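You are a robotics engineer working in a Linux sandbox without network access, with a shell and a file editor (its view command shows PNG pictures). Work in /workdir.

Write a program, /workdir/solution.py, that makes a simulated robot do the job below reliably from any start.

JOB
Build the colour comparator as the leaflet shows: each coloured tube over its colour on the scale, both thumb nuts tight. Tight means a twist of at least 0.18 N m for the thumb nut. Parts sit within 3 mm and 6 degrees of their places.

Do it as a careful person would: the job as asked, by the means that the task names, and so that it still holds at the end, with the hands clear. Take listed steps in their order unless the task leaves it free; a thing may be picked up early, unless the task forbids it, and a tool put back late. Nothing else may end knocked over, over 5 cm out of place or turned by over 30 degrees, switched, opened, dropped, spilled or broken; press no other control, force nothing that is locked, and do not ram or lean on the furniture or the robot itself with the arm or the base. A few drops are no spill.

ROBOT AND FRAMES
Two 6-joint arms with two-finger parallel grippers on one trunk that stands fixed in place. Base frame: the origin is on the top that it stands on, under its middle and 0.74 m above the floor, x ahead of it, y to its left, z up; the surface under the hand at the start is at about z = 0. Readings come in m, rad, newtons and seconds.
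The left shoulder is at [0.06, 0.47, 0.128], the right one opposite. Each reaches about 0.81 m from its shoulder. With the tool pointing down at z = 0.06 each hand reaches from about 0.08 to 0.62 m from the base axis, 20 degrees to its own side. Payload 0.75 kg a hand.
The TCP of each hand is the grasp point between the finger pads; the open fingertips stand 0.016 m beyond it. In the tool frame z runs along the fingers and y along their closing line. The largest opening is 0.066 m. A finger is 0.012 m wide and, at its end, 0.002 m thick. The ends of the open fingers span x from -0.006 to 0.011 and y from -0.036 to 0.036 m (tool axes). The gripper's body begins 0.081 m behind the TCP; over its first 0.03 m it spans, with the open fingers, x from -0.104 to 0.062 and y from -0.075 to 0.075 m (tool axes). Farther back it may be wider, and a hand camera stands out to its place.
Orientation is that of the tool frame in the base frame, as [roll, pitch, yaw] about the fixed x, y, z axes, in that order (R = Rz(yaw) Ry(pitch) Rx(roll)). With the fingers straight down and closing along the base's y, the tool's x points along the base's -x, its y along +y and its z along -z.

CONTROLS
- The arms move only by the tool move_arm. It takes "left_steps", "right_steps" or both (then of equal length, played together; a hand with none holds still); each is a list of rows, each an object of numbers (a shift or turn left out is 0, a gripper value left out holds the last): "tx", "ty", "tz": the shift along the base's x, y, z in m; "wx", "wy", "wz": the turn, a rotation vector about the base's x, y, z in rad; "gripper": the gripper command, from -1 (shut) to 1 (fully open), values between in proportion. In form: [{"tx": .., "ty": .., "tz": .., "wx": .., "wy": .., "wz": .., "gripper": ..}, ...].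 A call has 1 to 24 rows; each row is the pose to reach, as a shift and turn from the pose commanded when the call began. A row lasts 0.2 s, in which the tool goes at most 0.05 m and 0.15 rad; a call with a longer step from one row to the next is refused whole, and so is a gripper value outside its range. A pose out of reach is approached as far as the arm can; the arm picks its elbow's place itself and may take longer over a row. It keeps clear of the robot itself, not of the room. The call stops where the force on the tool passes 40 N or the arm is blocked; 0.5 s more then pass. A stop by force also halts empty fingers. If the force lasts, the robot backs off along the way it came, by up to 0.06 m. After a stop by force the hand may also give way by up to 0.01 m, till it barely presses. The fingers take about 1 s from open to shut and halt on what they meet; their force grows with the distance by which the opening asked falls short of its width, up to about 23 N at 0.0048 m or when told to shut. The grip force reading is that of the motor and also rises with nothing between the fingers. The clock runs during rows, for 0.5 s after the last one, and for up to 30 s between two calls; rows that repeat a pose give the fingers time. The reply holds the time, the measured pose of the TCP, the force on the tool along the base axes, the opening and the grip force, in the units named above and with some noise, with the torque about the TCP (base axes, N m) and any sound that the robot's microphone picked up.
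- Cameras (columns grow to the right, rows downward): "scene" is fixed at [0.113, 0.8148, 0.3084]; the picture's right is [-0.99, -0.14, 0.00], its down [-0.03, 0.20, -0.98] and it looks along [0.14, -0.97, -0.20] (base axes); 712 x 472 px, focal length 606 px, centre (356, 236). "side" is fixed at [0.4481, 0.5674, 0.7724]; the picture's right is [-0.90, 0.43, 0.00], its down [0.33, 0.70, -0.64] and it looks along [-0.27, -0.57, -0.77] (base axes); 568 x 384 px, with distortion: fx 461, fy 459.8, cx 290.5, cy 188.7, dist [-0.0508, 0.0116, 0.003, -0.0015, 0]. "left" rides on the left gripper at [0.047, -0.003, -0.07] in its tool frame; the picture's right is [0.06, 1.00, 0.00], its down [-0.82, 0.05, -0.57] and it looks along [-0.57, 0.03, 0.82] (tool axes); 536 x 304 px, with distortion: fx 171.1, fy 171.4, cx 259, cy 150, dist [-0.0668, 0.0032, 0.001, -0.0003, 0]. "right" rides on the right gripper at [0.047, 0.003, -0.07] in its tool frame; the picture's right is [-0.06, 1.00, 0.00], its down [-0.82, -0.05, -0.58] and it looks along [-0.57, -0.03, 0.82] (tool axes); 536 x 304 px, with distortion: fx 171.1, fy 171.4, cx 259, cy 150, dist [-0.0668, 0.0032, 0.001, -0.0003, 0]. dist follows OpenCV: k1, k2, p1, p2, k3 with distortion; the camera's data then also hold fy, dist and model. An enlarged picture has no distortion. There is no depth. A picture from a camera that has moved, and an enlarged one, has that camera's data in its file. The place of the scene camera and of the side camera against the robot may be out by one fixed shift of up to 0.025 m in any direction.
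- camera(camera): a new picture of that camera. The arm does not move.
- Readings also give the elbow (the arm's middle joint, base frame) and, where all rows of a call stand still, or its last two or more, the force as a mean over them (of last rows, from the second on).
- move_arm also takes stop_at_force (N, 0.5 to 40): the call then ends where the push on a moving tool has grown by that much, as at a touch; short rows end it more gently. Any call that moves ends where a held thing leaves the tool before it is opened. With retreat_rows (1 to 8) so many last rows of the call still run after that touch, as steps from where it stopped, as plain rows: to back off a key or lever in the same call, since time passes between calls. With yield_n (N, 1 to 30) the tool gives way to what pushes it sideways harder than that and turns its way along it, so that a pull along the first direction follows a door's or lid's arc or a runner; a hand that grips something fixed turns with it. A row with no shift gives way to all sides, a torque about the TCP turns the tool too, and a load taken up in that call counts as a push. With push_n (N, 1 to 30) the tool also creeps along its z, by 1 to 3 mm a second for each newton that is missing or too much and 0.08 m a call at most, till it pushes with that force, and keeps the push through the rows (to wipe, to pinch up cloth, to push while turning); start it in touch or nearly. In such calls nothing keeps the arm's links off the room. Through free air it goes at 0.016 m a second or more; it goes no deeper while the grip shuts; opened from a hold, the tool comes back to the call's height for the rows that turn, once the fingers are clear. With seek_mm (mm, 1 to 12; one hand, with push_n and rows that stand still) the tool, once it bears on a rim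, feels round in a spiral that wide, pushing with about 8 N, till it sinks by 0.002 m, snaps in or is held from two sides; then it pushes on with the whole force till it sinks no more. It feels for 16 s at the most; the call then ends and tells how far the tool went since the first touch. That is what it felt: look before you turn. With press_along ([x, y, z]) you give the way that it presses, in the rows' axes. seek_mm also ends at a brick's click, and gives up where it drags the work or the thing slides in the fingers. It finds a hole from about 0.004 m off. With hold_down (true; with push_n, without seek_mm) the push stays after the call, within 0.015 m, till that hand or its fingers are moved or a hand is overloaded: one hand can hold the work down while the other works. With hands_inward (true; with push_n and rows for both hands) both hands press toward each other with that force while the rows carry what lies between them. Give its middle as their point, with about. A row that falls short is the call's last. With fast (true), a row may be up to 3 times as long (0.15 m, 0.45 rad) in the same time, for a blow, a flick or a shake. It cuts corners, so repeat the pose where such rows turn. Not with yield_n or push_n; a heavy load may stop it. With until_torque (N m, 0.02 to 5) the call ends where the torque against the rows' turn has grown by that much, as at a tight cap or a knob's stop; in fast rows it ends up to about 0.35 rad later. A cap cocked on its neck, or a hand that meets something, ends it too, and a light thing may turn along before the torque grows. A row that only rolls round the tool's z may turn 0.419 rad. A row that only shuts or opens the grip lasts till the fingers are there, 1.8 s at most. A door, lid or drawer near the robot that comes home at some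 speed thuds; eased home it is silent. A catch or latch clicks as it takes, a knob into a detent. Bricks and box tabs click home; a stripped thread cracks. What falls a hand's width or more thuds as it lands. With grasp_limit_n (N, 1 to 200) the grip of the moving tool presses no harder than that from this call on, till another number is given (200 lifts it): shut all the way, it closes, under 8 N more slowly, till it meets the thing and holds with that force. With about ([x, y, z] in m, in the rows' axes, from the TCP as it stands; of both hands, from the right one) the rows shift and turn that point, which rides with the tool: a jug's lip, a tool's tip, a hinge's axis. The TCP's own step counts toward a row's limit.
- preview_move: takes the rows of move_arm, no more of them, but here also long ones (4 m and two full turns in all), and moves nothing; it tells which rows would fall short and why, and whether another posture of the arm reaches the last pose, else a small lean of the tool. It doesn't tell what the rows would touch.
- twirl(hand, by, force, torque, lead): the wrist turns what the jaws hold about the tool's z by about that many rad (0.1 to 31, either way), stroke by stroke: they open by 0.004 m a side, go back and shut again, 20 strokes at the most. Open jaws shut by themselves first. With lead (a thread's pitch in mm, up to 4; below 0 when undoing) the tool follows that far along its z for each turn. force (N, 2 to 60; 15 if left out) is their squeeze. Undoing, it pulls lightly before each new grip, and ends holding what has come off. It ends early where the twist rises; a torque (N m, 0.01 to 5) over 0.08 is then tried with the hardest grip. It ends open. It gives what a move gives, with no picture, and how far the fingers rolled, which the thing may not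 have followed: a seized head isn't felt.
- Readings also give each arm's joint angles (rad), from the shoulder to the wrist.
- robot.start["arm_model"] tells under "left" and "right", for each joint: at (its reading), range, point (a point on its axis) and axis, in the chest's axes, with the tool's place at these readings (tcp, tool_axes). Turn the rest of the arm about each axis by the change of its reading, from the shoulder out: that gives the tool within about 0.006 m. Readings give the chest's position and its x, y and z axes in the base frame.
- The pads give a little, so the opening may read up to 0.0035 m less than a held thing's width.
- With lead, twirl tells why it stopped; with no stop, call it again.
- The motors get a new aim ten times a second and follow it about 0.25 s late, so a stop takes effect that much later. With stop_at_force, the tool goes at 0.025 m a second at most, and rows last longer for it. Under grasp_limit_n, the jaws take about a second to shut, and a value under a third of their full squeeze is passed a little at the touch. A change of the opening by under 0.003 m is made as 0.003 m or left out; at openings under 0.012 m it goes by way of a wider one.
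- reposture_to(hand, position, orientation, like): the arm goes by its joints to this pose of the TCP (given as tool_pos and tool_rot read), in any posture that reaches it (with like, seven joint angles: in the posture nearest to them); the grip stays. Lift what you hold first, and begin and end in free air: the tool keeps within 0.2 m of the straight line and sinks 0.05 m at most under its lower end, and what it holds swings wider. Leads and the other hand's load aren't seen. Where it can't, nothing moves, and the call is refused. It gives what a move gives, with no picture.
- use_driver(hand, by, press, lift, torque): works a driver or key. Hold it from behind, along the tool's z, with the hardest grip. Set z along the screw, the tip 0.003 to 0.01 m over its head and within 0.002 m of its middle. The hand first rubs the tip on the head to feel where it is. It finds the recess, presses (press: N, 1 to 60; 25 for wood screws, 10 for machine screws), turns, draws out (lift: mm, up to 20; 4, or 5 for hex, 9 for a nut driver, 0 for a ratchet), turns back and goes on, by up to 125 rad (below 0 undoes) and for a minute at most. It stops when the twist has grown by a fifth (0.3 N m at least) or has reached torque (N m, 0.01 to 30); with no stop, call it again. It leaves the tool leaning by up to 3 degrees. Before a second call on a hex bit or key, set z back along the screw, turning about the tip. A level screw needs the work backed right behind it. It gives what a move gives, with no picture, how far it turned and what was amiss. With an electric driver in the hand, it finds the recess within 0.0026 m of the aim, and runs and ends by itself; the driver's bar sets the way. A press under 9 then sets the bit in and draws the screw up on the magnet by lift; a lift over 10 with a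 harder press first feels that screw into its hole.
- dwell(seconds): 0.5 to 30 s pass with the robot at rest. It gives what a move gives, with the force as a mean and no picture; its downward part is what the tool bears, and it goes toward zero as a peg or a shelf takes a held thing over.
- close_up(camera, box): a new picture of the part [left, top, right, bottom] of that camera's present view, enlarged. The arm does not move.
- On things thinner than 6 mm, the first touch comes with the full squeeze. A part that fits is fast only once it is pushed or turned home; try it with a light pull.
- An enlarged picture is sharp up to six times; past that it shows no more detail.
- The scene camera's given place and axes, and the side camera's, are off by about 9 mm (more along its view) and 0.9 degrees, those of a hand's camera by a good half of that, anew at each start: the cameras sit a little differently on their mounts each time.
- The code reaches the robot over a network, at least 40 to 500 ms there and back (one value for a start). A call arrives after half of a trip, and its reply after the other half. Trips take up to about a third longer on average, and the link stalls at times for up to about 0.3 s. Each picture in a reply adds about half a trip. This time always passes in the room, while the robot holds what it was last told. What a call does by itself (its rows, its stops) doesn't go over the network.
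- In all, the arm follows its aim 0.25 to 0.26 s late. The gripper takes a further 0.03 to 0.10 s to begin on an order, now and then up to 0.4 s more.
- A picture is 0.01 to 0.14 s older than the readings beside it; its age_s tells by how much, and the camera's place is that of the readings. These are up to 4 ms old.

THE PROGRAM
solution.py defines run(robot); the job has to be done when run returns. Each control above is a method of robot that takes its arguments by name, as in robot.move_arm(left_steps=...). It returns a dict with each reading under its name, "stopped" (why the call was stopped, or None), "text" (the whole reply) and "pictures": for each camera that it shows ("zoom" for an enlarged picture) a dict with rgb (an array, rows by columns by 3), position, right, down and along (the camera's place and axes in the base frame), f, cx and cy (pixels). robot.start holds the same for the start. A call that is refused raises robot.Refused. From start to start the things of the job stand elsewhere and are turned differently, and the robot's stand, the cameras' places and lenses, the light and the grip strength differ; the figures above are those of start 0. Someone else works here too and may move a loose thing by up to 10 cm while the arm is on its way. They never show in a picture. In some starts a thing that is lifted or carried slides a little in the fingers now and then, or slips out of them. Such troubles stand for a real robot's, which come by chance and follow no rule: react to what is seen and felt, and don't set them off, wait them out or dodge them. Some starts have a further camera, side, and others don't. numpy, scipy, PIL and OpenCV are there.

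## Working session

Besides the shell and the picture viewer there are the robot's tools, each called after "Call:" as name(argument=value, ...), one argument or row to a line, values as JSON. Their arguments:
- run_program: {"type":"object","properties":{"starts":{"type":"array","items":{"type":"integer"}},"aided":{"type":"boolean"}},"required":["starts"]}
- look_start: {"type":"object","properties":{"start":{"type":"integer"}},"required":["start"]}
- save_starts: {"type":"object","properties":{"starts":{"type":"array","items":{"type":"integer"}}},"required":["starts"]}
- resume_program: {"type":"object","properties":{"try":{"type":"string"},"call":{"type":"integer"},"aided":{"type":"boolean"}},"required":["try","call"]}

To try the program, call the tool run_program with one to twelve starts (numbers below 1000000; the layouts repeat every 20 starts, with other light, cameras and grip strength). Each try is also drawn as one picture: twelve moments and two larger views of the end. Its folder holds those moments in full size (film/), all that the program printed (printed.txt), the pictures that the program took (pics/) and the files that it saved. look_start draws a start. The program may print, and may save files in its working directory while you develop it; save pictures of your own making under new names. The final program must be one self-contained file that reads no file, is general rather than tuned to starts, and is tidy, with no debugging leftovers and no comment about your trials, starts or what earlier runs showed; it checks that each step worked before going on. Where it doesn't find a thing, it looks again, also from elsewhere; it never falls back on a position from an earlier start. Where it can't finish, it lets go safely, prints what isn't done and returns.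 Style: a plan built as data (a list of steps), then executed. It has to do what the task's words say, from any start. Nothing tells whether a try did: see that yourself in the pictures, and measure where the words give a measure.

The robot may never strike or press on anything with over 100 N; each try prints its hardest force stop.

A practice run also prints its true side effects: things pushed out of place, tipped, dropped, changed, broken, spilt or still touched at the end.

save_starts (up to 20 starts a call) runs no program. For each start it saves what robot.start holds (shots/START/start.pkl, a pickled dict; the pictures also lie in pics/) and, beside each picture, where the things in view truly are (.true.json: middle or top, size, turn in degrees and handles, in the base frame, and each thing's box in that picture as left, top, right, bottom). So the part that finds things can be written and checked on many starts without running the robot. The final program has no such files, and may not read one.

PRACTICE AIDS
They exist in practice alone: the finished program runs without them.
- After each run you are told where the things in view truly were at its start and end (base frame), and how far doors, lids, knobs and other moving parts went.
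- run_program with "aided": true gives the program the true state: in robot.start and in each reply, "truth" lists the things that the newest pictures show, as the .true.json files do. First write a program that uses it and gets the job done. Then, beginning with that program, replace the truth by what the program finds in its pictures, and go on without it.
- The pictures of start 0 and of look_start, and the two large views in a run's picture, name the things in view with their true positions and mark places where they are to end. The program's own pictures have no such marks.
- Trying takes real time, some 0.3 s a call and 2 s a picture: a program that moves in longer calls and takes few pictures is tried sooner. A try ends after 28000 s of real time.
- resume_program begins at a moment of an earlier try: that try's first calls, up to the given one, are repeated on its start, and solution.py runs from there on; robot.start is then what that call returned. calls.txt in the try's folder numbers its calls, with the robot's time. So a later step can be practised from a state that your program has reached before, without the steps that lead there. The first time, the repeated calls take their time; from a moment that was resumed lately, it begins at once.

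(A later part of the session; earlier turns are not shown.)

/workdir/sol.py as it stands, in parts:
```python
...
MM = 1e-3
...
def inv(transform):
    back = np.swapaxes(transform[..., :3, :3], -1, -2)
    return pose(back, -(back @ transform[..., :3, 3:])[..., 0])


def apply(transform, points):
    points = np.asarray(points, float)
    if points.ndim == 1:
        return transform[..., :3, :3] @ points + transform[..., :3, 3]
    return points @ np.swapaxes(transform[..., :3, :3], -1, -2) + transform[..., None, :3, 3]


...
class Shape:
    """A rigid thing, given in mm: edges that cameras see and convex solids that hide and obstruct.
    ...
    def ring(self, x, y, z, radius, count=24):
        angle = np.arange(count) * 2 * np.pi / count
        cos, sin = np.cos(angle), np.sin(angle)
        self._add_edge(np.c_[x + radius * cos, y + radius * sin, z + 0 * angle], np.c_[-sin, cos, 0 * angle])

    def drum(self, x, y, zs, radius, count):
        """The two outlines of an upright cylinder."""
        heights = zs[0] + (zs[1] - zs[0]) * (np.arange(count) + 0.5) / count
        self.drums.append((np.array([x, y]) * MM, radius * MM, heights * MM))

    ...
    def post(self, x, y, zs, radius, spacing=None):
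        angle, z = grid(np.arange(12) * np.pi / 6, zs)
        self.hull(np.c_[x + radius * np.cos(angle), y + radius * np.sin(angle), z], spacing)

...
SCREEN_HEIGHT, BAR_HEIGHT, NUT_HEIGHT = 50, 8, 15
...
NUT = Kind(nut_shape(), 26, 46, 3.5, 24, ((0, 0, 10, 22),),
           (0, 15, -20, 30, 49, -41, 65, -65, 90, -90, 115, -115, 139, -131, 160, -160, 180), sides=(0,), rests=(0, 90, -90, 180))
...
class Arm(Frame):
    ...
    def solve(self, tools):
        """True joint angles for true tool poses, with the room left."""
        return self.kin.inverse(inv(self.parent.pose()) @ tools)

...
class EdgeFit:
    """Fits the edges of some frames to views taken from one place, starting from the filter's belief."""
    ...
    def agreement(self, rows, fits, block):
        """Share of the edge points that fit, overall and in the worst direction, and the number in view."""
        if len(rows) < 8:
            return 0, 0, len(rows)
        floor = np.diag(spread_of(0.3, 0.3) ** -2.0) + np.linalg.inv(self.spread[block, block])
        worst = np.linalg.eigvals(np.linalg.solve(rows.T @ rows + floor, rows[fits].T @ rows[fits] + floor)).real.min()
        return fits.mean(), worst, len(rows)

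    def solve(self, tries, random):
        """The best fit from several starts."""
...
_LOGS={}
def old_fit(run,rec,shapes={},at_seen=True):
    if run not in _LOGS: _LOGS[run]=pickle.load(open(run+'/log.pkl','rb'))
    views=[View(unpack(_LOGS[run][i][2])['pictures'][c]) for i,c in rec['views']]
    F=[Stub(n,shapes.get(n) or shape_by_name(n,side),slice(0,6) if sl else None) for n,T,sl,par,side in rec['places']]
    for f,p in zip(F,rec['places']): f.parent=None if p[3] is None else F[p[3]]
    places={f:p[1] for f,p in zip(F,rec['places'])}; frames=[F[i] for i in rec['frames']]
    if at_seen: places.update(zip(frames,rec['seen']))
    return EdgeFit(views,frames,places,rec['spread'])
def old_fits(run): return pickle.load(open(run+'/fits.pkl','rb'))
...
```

```bash
cd /workdir && export OMP_NUM_THREADS=1; cat > t18.py <<'EOF'
from sol import *
import sol,glob,collections; EdgeFit.solve=sol._solve
run='runs/028_start89'
for f in old_fits(run):
    if f['call'] in(127,198,208) and f['ag'][0][0]>0.78:
        base=[p[1] for p in f['places'] if p[0]==''][0]; P=inv(base)@f['seen'][0]; print(f['call'],apply(P,NUT.shape.centre)/MM,P[:3,2],f['ag'][0])
def shp(rh,nh,nhub,nhead=40):
    shape=Shape(0.7)
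    for z in (5, NUT_HEIGHT): shape.ring(0,0,z,13,nhead)
    shape.ring(0,0,0,8,nhub); shape.ring(0,0,0,rh,nh); shape.ring(0,0,15,3.3,nh)
    shape.drum(0,0,(5,15),13,5); shape.post(0,0,(5,15),13,7); shape.post(0,0,(0,5),8.2,7); return shape
S=shp(4,32,12,32); rng=np.random.default_rng(0); D=collections.defaultdict(list)
for run in sorted(glob.glob('runs/026_start6[0-4]')):
    for f in old_fits(run):
        fr=[f['places'][i] for i in f['frames']]; k=[i for i,p in enumerate(fr) if p[0]=='thumb nut']
        if k and f['ag'][k[0]][0]>0.6:
            k=k[0]; par='bench' if fr[k][3] is None else f['places'][fr[k][3]][0]; par=par if par not in('left','right') else 'held own' if par==f['views'][0][1] else 'held other'
            D[par].append((*f['ag'][k][:2],*old_fit(run,f,{'thumb nut':S}).solve(1,rng).agreement[k][:2]))
    sol._LOGS.clear()
for k,v in D.items(): print(k,len(v),'p2',np.percentile(v,2,axis=0),'p10',np.percentile(v,10,axis=0),'med',np.median(v,0))
EOF
python3 t18.py
```

```text
127 [342.45  77.06   8.8 ] [ 0.37  0.93 -0.01] [  0.78   0.71 198.  ]
127 [342.62  76.8    8.23] [ 0.36  0.93 -0.  ] [  0.81   0.79 198.  ]
198 [345.24 117.63   8.97] [-0.5  -0.86  0.02] [  0.82   0.76 202.  ]
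198 [344.36 117.19  12.77] [-0.5  -0.86  0.02] [  0.82   0.41 206.  ]
198 [343.79 117.49  13.44] [-0.5  -0.87  0.02] [  0.84   0.37 208.  ]
208 [344.42 117.26   8.1 ] [-0.5  -0.87  0.01] [  0.82   0.83 206.  ]
208 [343.88 117.54  12.41] [-0.5  -0.87 -0.  ] [  0.79   0.42 208.  ]
208 [343.88 117.64  12.33] [-0.5  -0.87 -0.  ] [  0.81   0.42 208.  ]
bench 116 p2 [0.71 0.56 0.12 0.02] p10 [0.85 0.67 0.23 0.12] med [0.93 0.89 0.92 0.89]
held other 43 p2 [0.62 0.59 0.63 0.57] p10 [0.68 0.64 0.65 0.64] med [0.8  0.83 0.79 0.85]
comparator block 163 p2 [0.75 0.71 0.74 0.72] p10 [0.9  0.84 0.9  0.84] med [0.94 0.91 0.94 0.91]
```

```bash
cd /workdir && ls && wc -l src/*.py && cat build.py && cat src/b_things.py
```

```text
ag.py
ag2.py
build.py
dev
e1.py
e10.py
e11.py
e2.py
e3.py
e4.py
e5.py
e6.py
e7.py
e8.py
e9.py
fakeall.sh
ff.py
ge.py
grid.py
js.py
lay.py
lm.py
mont.py
nt.sh
ny.py
old
pic.py
pics
rp.py
runs
shots
sl.py
sol.py
solution.py
src
src_v020
src_v023
src_v025
src_v026
start0
sub.py
t1.py
t10.py
t11.py
t12.py
t13.py
t14.py
t15.py
t16.py
t17.py
t18.py
t2.py
t3.py
t4.py
t5.py
t6.py
t7.py
t8.py
t9.py
tr.py
tw.py
unused.py
v
   211 src/a_geometry.py
   163 src/b_things.py
   100 src/c_filter.py
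   156 src/c_parts.py
   268 src/d_arm.py
   195 src/e_vision.py
   245 src/f_scene.py
   246 src/g_survey.py
   488 src/h_handling.py
   179 src/i_job.py
  2251 total
"""build.py [dev files...]: concatenates src/*.py (and dev files) into solution.py and sol.py; with no argument the clean program"""
import sys,glob,re
parts=sorted(glob.glob('src/*.py'))
base=''.join(open(p).read() for p in parts)
open('sol.py','w').write(base+'\n\n'+open('dev/hooks.py').read())
if sys.argv[1:]:
    text=base+''.join('\n\n'+open('dev/%s.py'%n).read() for n in ['hooks']+sys.argv[1:])
else:
    text=''.join(l for l in base.splitlines(True) if not re.match(r'\s*note\(',l) and not l.rstrip().endswith('# dev'))
compile(text,'solution.py','exec')
open('solution.py','w').write(text)


# ---------------------------------------------------------------- the kit and the hands
# Origins lie under the middle of each thing. The block's x runs along its scale, its y toward the screen.

ROW_Y, FLOOR_Z, DECK_Z, POST_Z, STUD_Z, STUD_X = -2, 22, 56, 92, 114.5, 134
HUES = {"red": 355, "orange": 25, "yellow": 53, "green": 115, "teal": 180, "blue": 225, "purple": 275}
POCKET_X, CELL_X = (-108, -84, -60, -36, -12, 12, 36), (69, 99)
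SCALE_Y, SCALE_Z = -14, 17
SLOT_Y, BAR_Z, THREAD_START = 12.5, 93.5, 6
RACK_HOLES = [(x, y) for y in (-60, 0, 60) for x in (-50, 0, 50)]
RACK_FLOOR_Z = 5
TUBE_LENGTH, CELL_LENGTH = 70, 118
SCREEN_HEIGHT, BAR_HEIGHT, NUT_HEIGHT = 50, 8, 15
TIGHT = 0.18


def block_shape():
    shape = Shape()
    for z in (1.5, 6):
        shape.rectangle((-150, 150), (-38, 38), z, (50, 14))
    shape.box((-150, 150), (-38, 38), (0, 6))
    shape.box((-146, 146), (-14, 10), (0, DECK_Z))
    shape.box((-146, 146), (-14, 19), (0, FLOOR_Z))
    shape.line((-146, -14, DECK_Z), (146, -14, DECK_Z), 50)
    shape.line((-104, 10, DECK_Z), (104, 10, DECK_Z), 40)
    for side in (-1, 1):
        outline = [(146, -14, 10), (146, 19, 12), (104, 19, 3), (104, 15, 6), (116, 15, 4), (116, 10, 0)]
        for (x0, y0, count), (x1, y1, _) in zip(outline, outline[1:]):
            shape.line((side * x0, y0, DECK_Z), (side * x1, y1, DECK_Z), count)
        shape.box((side * 104, side * 146), (15, 19), (0, DECK_Z))
        shape.box((side * 116, side * 146), (0, 19), (0, DECK_Z))
        for y in (-14, 19):
            shape.line((side * 146, y, 6), (side * 146, y, DECK_Z), 12)
        x = side * STUD_X
        for radius, zs, count in ((7, (DECK_Z, POST_Z), 12), (3, (POST_Z, STUD_Z - 1), 8)):
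            shape.drum(x, ROW_Y, zs, radius, count)
        shape.post(x, ROW_Y, (0, POST_Z), 7)
        shape.post(x, ROW_Y, (0, STUD_Z), 3)
        shape.ring(x, ROW_Y, POST_Z, 7)
        shape.ring(x, ROW_Y, DECK_Z, 7)
    for x in POCKET_X + CELL_X:
        shape.rectangle((x - 8.8, x + 8.8), (ROW_Y - 8.8, ROW_Y + 8.8), DECK_Z, (6, 6))
    return shape


def rack_shape():
    shape = Shape()
    for z in (1.5, 27):
        shape.rectangle((-75, 75), (-82, 82), z, (30, 30))
    for x, y in zip(*grid((-75, 75), (-82, 82))):
        shape.line((x, y, 2), (x, y, 27), 6)
    for x, y in RACK_HOLES:
        shape.ring(x, y, 27, 9, 16)
    shape.box((-75, 75), (-82, 82), (0, 27))
    return shape


def tube_shape(length, clarity):
    shape = Shape(clarity)
    for z, radius in ((2, 7.92), (length - 13.15, 7.92), (length - 1.15, 7.92), (length, 7.02)):
        shape.ring(0, 0, z, radius, 32)
    shape.drum(0, 0, (2, length - 1), 7.92, 20)
    shape.post(0, 0, (0, length - 0.8), 8.1, 7)
    return shape


def screen_shape():
    shape = Shape()
    for z in (0, SCREEN_HEIGHT):
        shape.rectangle((-115, 115), (-1.5, 1.5), z, (50, 2))
    for x, y in zip(*grid((-115, 115), (-1.5, 1.5))):
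        shape.line((x, y, 0), (x, y, SCREEN_HEIGHT), 16)
    shape.box((-115, 115), (-1.5, 1.5), (0, SCREEN_HEIGHT), 10)
    return shape


def bar_shape():
    shape = Shape()
    for z in (0, BAR_HEIGHT):
        shape.rectangle((-147, 147), (-15, 15), z, (50, 12))
    for x, radius in ((-STUD_X, 3.6), (STUD_X, 3.6), (CELL_X[0], 9.2), (CELL_X[1], 9.2)):
        shape.ring(x, 0, BAR_HEIGHT, radius)
    shape.box((-147, 147), (-15, 15), (0, BAR_HEIGHT), 10)
    return shape


def rest_shape():
    """The plate under bar and screen, in the axes of the bar as it lies there."""
    shape = Shape()
    shape.rectangle((-100, 100), (-20, 65), 4, (40, 16))
    shape.box((-100, 100), (-20, 65), (0, 4))
    for xs in ((-95, -85), (85, 95)):
        shape.box(xs, (-17, 17), (0, 14))
        shape.box(xs, (36, 60), (0, 20))
    return shape


def nut_shape():
    shape = Shape(0.7)
    for z in (5, NUT_HEIGHT):
        shape.ring(0, 0, z, 13, 40)
    shape.ring(0, 0, 0, 8, 24)
    for z in (0, NUT_HEIGHT):
        shape.ring(0, 0, z, 3.3, 12)
    shape.drum(0, 0, (5, NUT_HEIGHT), 13, 5)
    shape.post(0, 0, (5, NUT_HEIGHT), 13, 7)
    shape.post(0, 0, (0, 5), 8.2, 7)
    return shape


def finger_shape(side):
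    """One finger in tool axes, with its pad at y = 0."""
    shape = Shape()
    tip_front, tip_back = (9.03, side * 0.24, 16.3), (-0.99, side * -0.05, 15.27)
    shape.line(tip_front, tip_back, 8)
    shape.line(tip_front, (16.34, side * 18.49, -22), 24)
    shape.line(tip_back, (-24.17, side * 6.49, -48), 36)
    sections = [(16, (-1, 9), (0, 2)), (-22, (-15, 17), (3, 18.5)), (-45, (-25, 29), (6, 25)), (-75, (-20, 24), (3, 26))]
    for lower, upper, spacing in zip(sections, sections[1:], (4, 5, 7)):
        shape.hull([(x, side * y, z) for z, xs, ys in (lower, upper) for x in xs for y in ys], spacing)
    return shape


def palm_shape():
    """Rail, plate, hand camera, motor, large camera housing and wrist, in tool axes."""
    shape = Shape()
    for xs, half, zs in (((-20, 22), 75, (-100, -75)), ((-32, 34), 40, (-105, -97)), ((20, 64), 12, (-104, -76)),
                         ((-35, 16), 25, (-138, -95)), ((-112, -35), 25, (-145, -103)), ((-35, 35), 35, (-225, -138))):
        shape.box(xs, (-half, half), zs, 16)
    return shape


def link_shape(length, half):
    shape = Shape()
    shape.box((-half, half), (-half, half), (-half, length + 20), 30)
    return shape


def stand_shape(shoulders):
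    """The feet of both arms and the pole between them, in the base frame."""
    shape = Shape()
    for x, y, z in np.array(shoulders) / MM:
        shape.post(x, y, (0, z + 70), 85)
        shape.post(x, y, (0, 25), 100)
    shape.post(0, 0, (0, 75), 52)
    shape.post(0, 0, (0, 105), 36)
    for lower, upper in (((0, 80), (-150, 550)), ((-150, 550), (-150, 800))):
        shape.hull([(x + dx, y, z) for x, z in (lower, upper) for dx in (-25, 25) for y in (-25, 25)])
    return shape


def leaflet_shape():
    shape = Shape()
    shape.hull([(x, y, z) for x in (-210, 210) for y, z in ((-97, 0), (97, 0), (56, 265), (97, 265))])
    return shape


def boxes_shape(*boxes):
    shape = Shape()
    for box in boxes:
        shape.box(*box)
    return shape
```

```bash
cd /workdir && cat src/a_geometry.py src/c_filter.py src/c_parts.py
```

```text
"""Builds the colour comparator with two arms; PLAN, at the end of this file, lists the steps.

The hand cameras find the things by their edges. One filter keeps their poses together with the
errors of the arms' readings, so every grasp and insertion is aimed by what is seen, and checked.
"""

from contextlib import suppress
from dataclasses import dataclass, replace
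from functools import partial
from itertools import product

import cv2
import numpy as np
from scipy.ndimage import distance_transform_edt
from scipy.optimize import linear_sum_assignment
from scipy.spatial import ConvexHull

MM = 1e-3
DEG = np.pi / 180


# ---------------------------------------------------------------- poses

def pose(rotation=None, position=(0, 0, 0)):
    """Homogeneous transform(s) from rotation matrices and positions."""
    rotation = np.eye(3) if rotation is None else np.asarray(rotation)
    position = np.asarray(position, float)
    lead = np.broadcast_shapes(rotation.shape[:-2], position.shape[:-1])
    out = np.zeros(lead + (4, 4))
    out[..., :3, :3], out[..., :3, 3], out[..., 3, 3] = rotation, position, 1
    return out


def turn(axis, angle):
    """Rotation matrices about the coordinate axis 0, 1 or 2."""
    angle = np.asarray(angle, float)
    a, b = (axis + 1) % 3, (axis + 2) % 3
    out = np.zeros(angle.shape + (3, 3))
    out[..., axis, axis] = 1
    out[..., a, a] = out[..., b, b] = np.cos(angle)
    out[..., b, a], out[..., a, b] = np.sin(angle), -np.sin(angle)
    return out


def shift(x=0.0, y=0.0, z=0.0):
    return pose(position=np.stack(np.broadcast_arrays(x, y, z), -1))


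def on_table(x, y, yaw):
    return pose(turn(2, yaw), (x, y, 0))


def inv(transform):
    back = np.swapaxes(transform[..., :3, :3], -1, -2)
    return pose(back, -(back @ transform[..., :3, 3:])[..., 0])


def apply(transform, points):
    points = np.asarray(points, float)
    if points.ndim == 1:
        return transform[..., :3, :3] @ points + transform[..., :3, 3]
    return points @ np.swapaxes(transform[..., :3, :3], -1, -2) + transform[..., None, :3, 3]


def rotation_vector(rotation):
    sine = (rotation - rotation.T)[[2, 0, 1], [1, 2, 0]] / 2
    if np.trace(rotation) > 2.9:
        return sine * (1 + sine @ sine / 6)
    return cv2.Rodrigues(np.ascontiguousarray(rotation))[0].ravel()


def from_twist(twist):
    return pose(cv2.Rodrigues(np.array(twist[3:], float))[0], twist[:3])


def to_twist(transform):
    return np.r_[transform[:3, 3], rotation_vector(transform[:3, :3])]


def adjoint(transform):
    rotation = transform[:3, :3]
    out = np.zeros((6, 6))
    out[:3, :3] = out[3:, 3:] = rotation
    out[:3, 3:] = np.cross(transform[:3, 3], rotation.T).T
    return out


def wrap(angle):
    return (angle + np.pi) % (2 * np.pi) - np.pi


def heading(transform):
    return np.arctan2(transform[1, 0], transform[0, 0])


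def lean(transform):
    """Angle between the z axis of a pose and the vertical."""
    return np.arccos(np.clip(transform[..., 2, 2], -1, 1))


def pointing(yaw, tilt):
    """Tool rotation with the fingers swung by tilt from straight down toward the heading yaw."""
    return turn(2, yaw) @ turn(1, np.pi - np.asarray(tilt, float))


def straight(start, end, spacing=4 * MM):
    """Poses along the straight way from start (left out) to end."""
    twist = to_twist(inv(start) @ end)
    count = int(max(np.linalg.norm(twist[:3]), 0.15 * np.linalg.norm(twist[3:])) / spacing) + 1
    return np.array([start @ from_twist(twist * (k + 1) / count) for k in range(count)])


def grid(*axes):
    return [values.ravel() for values in np.meshgrid(*axes, indexing="ij")]


# ---------------------------------------------------------------- shapes

class Shape:
    """A rigid thing, given in mm: edges that cameras see and convex solids that hide and obstruct.
    Clarity is how well its edges must agree with a picture before it counts as recognised."""

    def __init__(self, clarity=0.58):
        self.clarity = clarity
        self.points, self.tangents = np.zeros((0, 3)), np.zeros((0, 3))
        self.drums, self.solids = [], []
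        self.skin, self.corners = np.zeros((0, 3)), np.zeros((0, 3))
        self.low = self.high = self.centre = self.radius = None

    def _add_edge(self, points, tangents):
        self.points = np.vstack([self.points, points * MM])
        self.tangents = np.vstack([self.tangents, tangents])

    def line(self, start, end, count):
        start, way = np.array(start, float), np.subtract(end, start)
        along = 0.05 + 0.9 * (np.arange(count) + 0.5) / count
        self._add_edge(start + along[:, None] * way, np.tile(way / np.linalg.norm(way), (count, 1)))

    def rectangle(self, xs, ys, z, counts):
        for y in ys:
            self.line((xs[0], y, z), (xs[1], y, z), counts[0])
        for x in xs:
            self.line((x, ys[0], z), (x, ys[1], z), counts[1])

    def ring(self, x, y, z, radius, count=24):
        angle = np.arange(count) * 2 * np.pi / count
        cos, sin = np.cos(angle), np.sin(angle)
        self._add_edge(np.c_[x + radius * cos, y + radius * sin, z + 0 * angle], np.c_[-sin, cos, 0 * angle])

    def drum(self, x, y, zs, radius, count):
        """The two outlines of an upright cylinder."""
        heights = zs[0] + (zs[1] - zs[0]) * (np.arange(count) + 0.5) / count
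        self.drums.append((np.array([x, y]) * MM, radius * MM, heights * MM))

    def hull(self, corners, spacing=None):
        """Add a convex solid; with spacing, also skin points for when it moves among obstacles."""
        corners = np.array(corners, float) * MM
        hull = ConvexHull(corners)
        self.solids.append(np.unique(hull.equations.round(6), axis=0))
        self.corners = np.vstack([self.corners, corners])
        self.low, self.high = self.corners.min(0), self.corners.max(0)
        self.centre, self.radius = (self.low + self.high) / 2, np.linalg.norm(self.high - self.low) / 2
        if spacing:
            skin = []
            for a, b, c in corners[hull.simplices]:
                parts = int(max(np.linalg.norm([a - b, b - c, c - a], axis=1)) / (0.5 * spacing * MM)) + 1
                u, v = (w / parts for w in grid(np.arange(parts + 1), np.arange(parts + 1)))
                skin.append((a + u[:, None] * (b - a) + v[:, None] * (c - a))[u + v <= 1.0001])
            skin = np.vstack([corners] + skin)
            first = np.unique(np.floor(skin / (spacing * MM)), axis=0, return_index=True)[1]
            self.skin = np.vstack([self.skin, corners, skin[first]])

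    def box(self, xs, ys, zs, spacing=None):
        self.hull(np.transpose(grid(xs, ys, zs)), spacing)

    def post(self, x, y, zs, radius, spacing=None):
        angle, z = grid(np.arange(12) * np.pi / 6, zs)
        self.hull(np.c_[x + radius * np.cos(angle), y + radius * np.sin(angle), z], spacing)

    def edges(self, eye):
        """Edge points and their tangents as seen from eye."""
        points, tangents = [self.points], [self.tangents]
        for centre, radius, heights in self.drums:
            way = eye[:2] - centre
            half = np.arccos(min(1, radius / (np.linalg.norm(way) + 1e-9)))
            for angle in np.arctan2(way[1], way[0]) + np.array([-half, half]):
                rim = centre + radius * np.array([np.cos(angle), np.sin(angle)])
                points.append(np.c_[np.tile(rim, (len(heights), 1)), heights])
                tangents.append(np.tile([0, 0, 1.0], (len(heights), 1)))
        return np.vstack(points), np.vstack(tangents)

    def hides(self, eye, points, grow):
        """Which points lie behind a solid, grown by so much, as seen from eye."""
        hidden = np.zeros(len(points), bool)
        for planes in self.solids:
            outside = points @ planes[:, :3].T + planes[:, 3] - grow
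            rate = planes[:, :3] @ eye + planes[:, 3] - grow - outside
            rate[np.abs(rate) < 1e-12] = 1e-12
            crossing = -outside / rate
            enter = np.where(rate < 0, crossing, 0).max(1).clip(0)
            hidden |= enter < np.where(rate > 0, crossing, 1).min(1).clip(max=1)
        return hidden

    def lying(self, yaw, tilt):
        """Its pose(s) on the bench with its middle over the origin, tilted about its y and then turned."""
        place = pose(turn(2, yaw) @ turn(1, tilt)) @ shift(*-self.centre)
        return shift(z=-apply(place, self.corners)[..., 2].min(-1)) @ place

    def distance(self, points):
        """A lower bound of each point's distance from the solids; negative inside."""
        return np.min([(points @ planes[:, :3].T + planes[:, 3]).max(1) for planes in self.solids], 0)


# ---------------------------------------------------------------- estimation

class Filter:
    """One Kalman filter over the errors of the arms and cameras and the poses of all things."""

    def __init__(self):
        self.state, self.cov = np.zeros(0), np.zeros((0, 0))

    def reserve(self, sigmas):
        first = len(self.state)
        self.state = np.r_[self.state, np.zeros(len(sigmas))]
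        self.cov = np.pad(self.cov, (0, len(sigmas)))
        slots = slice(first, len(self.state))
        self.blur(slots, sigmas)
        return slots

    def blur(self, slots, sigmas, keep=1.0):
        """Keep only a share of what is known about these states, and add noise: sigmas, or a root of its covariance."""
        root = np.diag(sigmas) if np.ndim(sigmas) == 1 else sigmas
        self.state[slots] *= keep
        self.cov[slots, :] *= keep
        self.cov[:, slots] *= keep
        self.cov[slots, slots] += root @ root.T

    def mix(self, slots, rows):
        """Replace these states by new ones that depend on them by rows."""
        change = np.eye(len(self.state))
        change[slots, slots] = rows
        self.cov = change @ self.cov @ change.T

    def predict(self, observer, frames):
        """Poses of the frames in the observer's axes, and their Jacobian."""
        eye, eye_jacobian = observer.locate()
        poses, jacobians = [], []
        for frame in frames:
            place, jacobian = frame.locate()
            poses.append(inv(eye) @ place)
            jacobians.append(jacobian - adjoint(inv(poses[-1])) @ eye_jacobian)
        return poses, np.vstack(jacobians)

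    def update(self, observer, frames, seen, info, pull, noise):
        """Fuse relative poses whose cost about seen is  twist' info twist / 2 - pull' twist."""
        prior = self.state.copy()
        for _ in range(3):
            poses, jacobian = self.predict(observer, frames)
            gap = np.concatenate([to_twist(inv(a) @ b) for a, b in zip(poses, seen)])
            spread = jacobian @ self.cov @ jacobian.T + np.diag(np.square(noise))
            gain = self.cov @ jacobian.T @ np.linalg.inv(np.eye(len(gap)) + info @ spread)
            self.state = prior + gain @ (pull + info @ (gap + jacobian @ (self.state - prior)))
        self.cov -= gain @ info @ jacobian @ self.cov
        self.cov = (self.cov + self.cov.T) / 2


def spread_of(shifts, turns):
    """Six standard deviations from mm and degrees, each one number or three."""
    return np.r_[np.broadcast_to(shifts, 3) * MM, np.broadcast_to(turns, 3) * DEG]


class Frame:
    """An estimated pose that rides on its parent, or stands in the base frame."""

    def __init__(self, estimator, parent, local, sigmas=None, shape=None, name=""):
        self.filter, self.parent, self.local, self.shape, self.name = estimator, parent, local, shape, name
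        self.slots = None if sigmas is None else estimator.reserve(sigmas)

    def relative(self):
        return self.local if self.slots is None else self.local @ from_twist(self.filter.state[self.slots])

    def pose(self):
        return self.relative() if self.parent is None else self.parent.pose() @ self.relative()

    def position(self, point=(0, 0, 0)):
        return apply(self.pose(), np.array(point) * MM)

    def footing(self):
        """The upright pose on the bench under its middle."""
        return on_table(*apply(self.pose(), self.shape.centre * (0, 0, 1))[:2], heading(self.pose()))

    def locate(self):
        place, jacobian = self.relative(), np.zeros((6, len(self.filter.state)))
        if self.parent is not None:
            above, jacobian = self.parent.locate()
            place, jacobian = above @ place, adjoint(inv(place)) @ jacobian
        if self.slots is not None:
            jacobian[:, self.slots] += np.eye(6)
        return place, jacobian

    def blur(self, sigmas):
        self.local, self.filter.state[self.slots] = self.relative(), 0
        self.filter.blur(self.slots, sigmas)

    def put(self, parent, local, sigmas):
        """Forget the pose and begin anew."""
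        self.parent, self.local = parent, local
        self.filter.blur(self.slots, sigmas, keep=0)

    def rides_on(self, other):
        return self is other or self.parent is not None and self.parent.rides_on(other)


# ---------------------------------------------------------------- parts and their seats

PALM = palm_shape()
PAD = np.array([2, 0, 8]) * MM
FINGER_END = np.array([(-1, 0, 16), (9, 0, 16)]) * MM


@dataclass(frozen=True, eq=False)
class Kind:
    """How one kind of part is handled; lengths in mm, angles in degrees. Spots (x, y, z, radius) are what
    a camera enlarges; tilts and offsets along x make up the grasps. A part with sides can be taken anew:
    by the other hand while it is held by either half (-1, +1), or from the bench (0), where it can lie at the tilts in rests."""

    shape: Shape
    width: float
    opening: float
    tip_height: float
    spins: int
    spots: tuple
    tilts: tuple = (0,)
    offsets: tuple = (0,)
    sides: tuple = ()
    rests: tuple = (0,)

    def fills(self, gap):
        """Whether this reading of the opening fits a part of this kind between the pads, which give a little."""
        return max(self.width - 4.5, 0.7) < gap / MM < self.width + 1

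    @property
    def round(self):
        return self.spins > 2

    @property
    def seated(self):
        """How well a seat tells the pose of the part."""
        return spread_of(1, (1.5, 1.5, 0.3) if self.round else (1.5, 0.3, 0.3))

    def symmetries(self):
        return pose(turn(2, np.arange(self.spins) * 2 * np.pi / self.spins))

    def grasps(self, side=0):
        """Tool poses in the part's axes and how awkward each is, the easiest first. With a side, -1 or +1 along x,
        only those that leave the other half of the part free for a second hand."""
        yaw, tilt, offset = grid((0, np.pi) if self.spins == 1 else (0,), self.tilts, self.offsets)
        rotation = pointing(yaw, tilt * DEG)
        ends = (FINGER_END - PAD) @ rotation[:, 2].T
        height = np.where(np.abs(tilt) <= 90, self.tip_height * MM - ends.min(0),
                          self.shape.high[2] - self.tip_height * MM - ends.max(0))
        tools = pose(rotation, np.c_[offset * MM, 0 * offset, height] - rotation @ PAD)
        costs = np.square(tilt / 35) + np.square(offset / 35)
        if side:
            tools, costs = np.concatenate(self.symmetries()[:, None] @ tools), np.tile(costs, self.spins)
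            aside = (side * apply(tools, np.vstack([PALM.corners, FINGER_END]))[..., 0]).min(1) > 16 * MM
            tools, costs = tools[aside], costs[aside]
        order = np.argsort(costs, kind="stable")
        return tools[order], costs[order]


TUBE = Kind(tube_shape(TUBE_LENGTH, 0.58), 16, 34, 54, 24, ((0, 0, 5, 20), (0, 0, 60, 18)), (0, 15, 30, 45))
CELL = Kind(tube_shape(CELL_LENGTH, 0.46), 16, 34, 100, 24, ((0, 0, 5, 20), (0, 0, 108, 18)), (0, 15, 30, 45, 55))
SCREEN = Kind(screen_shape(), 3, 26, 37, 2, ((-108, 0, 20, 40), (108, 0, 20, 40), (0, 0, 30, 45)),
              (-10, 0, 10, 20, 30, 40, 50), (-70, -50, -25, 0, 25, 50, 70), (-1, 1))
BAR = Kind(bar_shape(), 30, 50, -4, 1, ((-STUD_X, 0, 4, 25), (STUD_X, 0, 4, 25), (84, 0, 8, 35)),
           (-10, 0, 10, 20, 30, 40), (-50, -25, 0, 25, 50), (-1, 1))
NUT = Kind(nut_shape(), 26, 46, 3.5, 24, ((0, 0, 10, 22),),
           (0, 15, -20, 30, 49, -41, 65, -65, 90, -90, 115, -115, 139, -131, 160, -160, 180), sides=(0,), rests=(0, 90, -90, 180))


@dataclass(frozen=True)
class Entry:
    """A way into a seat. Each stage is (x, y, z, tip) in mm and degrees: where the leading end, half a span
    from the part's middle, lies from its seated place, and by how much the other end is raised. At the gate
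    the part must be within the tolerance; inside, it has stuck if it stays more than lag above a stage.
    Seated, it lies within play of its place."""

    above: tuple
    hover: tuple
    gate: tuple
    inside: tuple
    tolerance: float
    lag: float = 5.5
    watched: bool = True
    span: float = 0
    play: float = 2.7

    def pose(self, stage, lead):
        x, y, z, tip = stage
        end = lead * self.span / 2 * MM
        return shift(end + lead * x * MM, y * MM, z * MM) @ pose(turn(1, lead * tip * DEG)) @ shift(-end)

    def stops(self):
        """Poses in which a part may have stuck on its way in, with either end at any height."""
        heights = np.arange(0, self.gate[2], 10.5)
        return [self.pose((0, 0, lead, np.arctan2(other - lead, self.span) / DEG), 1)
                for lead, other in zip(*grid(heights, heights)) if self.span or lead == other]


POCKET = Entry((0, 0, 78, 0), (0, 0, 48, 0), (0, 0, 38, 0), ((0, 0, 25, 0),), 1.2, watched=False)
BAR_HOLE = Entry((0, 0, 102, 0), (0, 0, 94, 0), (0, 0, 84, 0), ((0, 0, 69, 0), (0, 0, 24, 0)), 1.3)
SLOT = Entry((-15, 10, 56, 6), (-15, 2, 46, 6), (-15, 2, 38, 6),
             ((-15, 2, 24, 6), (-15, -2.7, 23, 6), (0.3, -1.5, 22, 6), (1, -1.3, 20, 0)), 1.8, 7.5, span=230)
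STUDS = Entry((0, 0, 36, 2.2), (0, 0, 34, 2.2), (0, 0, 25, 2.2), ((0, 0, 15, 2.2), (0, 0, 8, 0.5)), 0.9, 4.8, span=2 * STUD_X)
THREAD = Entry((0, 0, 22, 0), (0, 0, 20, 0), (0, 0, 11, 0), ((0, 0, 5, 0), (0, 0, 1, 0)), 1.0, 4.5)
RACK_HOLE = Entry((0, 0, 50, 0), (0, 0, 34, 0), (0, 0, 26, 0), ((0, 0, 13, 0),), 1.3)
CLIPS = Entry((0, 0, 36, 2), (0, 0, 30, 2), (0, 0, 20, 2), ((0, 0, 10, 2), (0, 0, 5, 0)), 0.9, 4.8, span=180)
FLAT = Entry((0, 0, 35, 0), (0, 0, 25, 0), (0, 0, 8, 0), (), 5, watched=False, play=10)


@dataclass(frozen=True, eq=False)
class Seat:
    """Where a part stands or is to stand: a pose on a holder, or on the bench if there is none."""

    holder: Frame
    local: np.ndarray
    entry: Entry

    @classmethod
    def on(cls, holder, position, entry):
        return cls(holder, shift(*np.array(position) * MM), entry)

    def pose(self):
        return self.local if self.holder is None else self.holder.pose() @ self.local

    def holds(self, part):
        off = inv(self.pose()) @ part.pose()
        return max(np.hypot(*off[:2, 3]), off[2, 3], -off[2, 3] / 2) < self.entry.play * MM and lean(off) < 5 * DEG


class Part(Frame):
    """A loose part of the kit; seat is where it stands, or last stood."""

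    def __init__(self, estimator, name, kind, seat, sigmas):
        super().__init__(estimator, seat.holder, seat.local, sigmas, kind.shape, name)
        self.kind, self.seat = kind, seat

    def spots(self):
        return [(self.position(spot[:3]), spot[3] * MM) for spot in self.kind.spots]

    def with_holder(self):
        return [self.parent, self] if self.parent and self.parent is self.seat.holder else [self]

    def settle(self, seat):
        self.seat = seat
        self.put(seat.holder, seat.local, self.kind.seated)

    def spin(self, symmetry):
        """Name the part's axes anew, by a turn that leaves its shape as it is."""
        self.blur(np.zeros(6))
        self.filter.mix(self.slots, adjoint(inv(symmetry)))
        self.local = self.local @ symmetry

    def pad_noise(self, shifts, turns):
        """Noise of a held part that slides and turns about the pads, given in tool axes."""
        return adjoint(inv(self.relative()) @ shift(*PAD)) * spread_of(shifts, turns)
```

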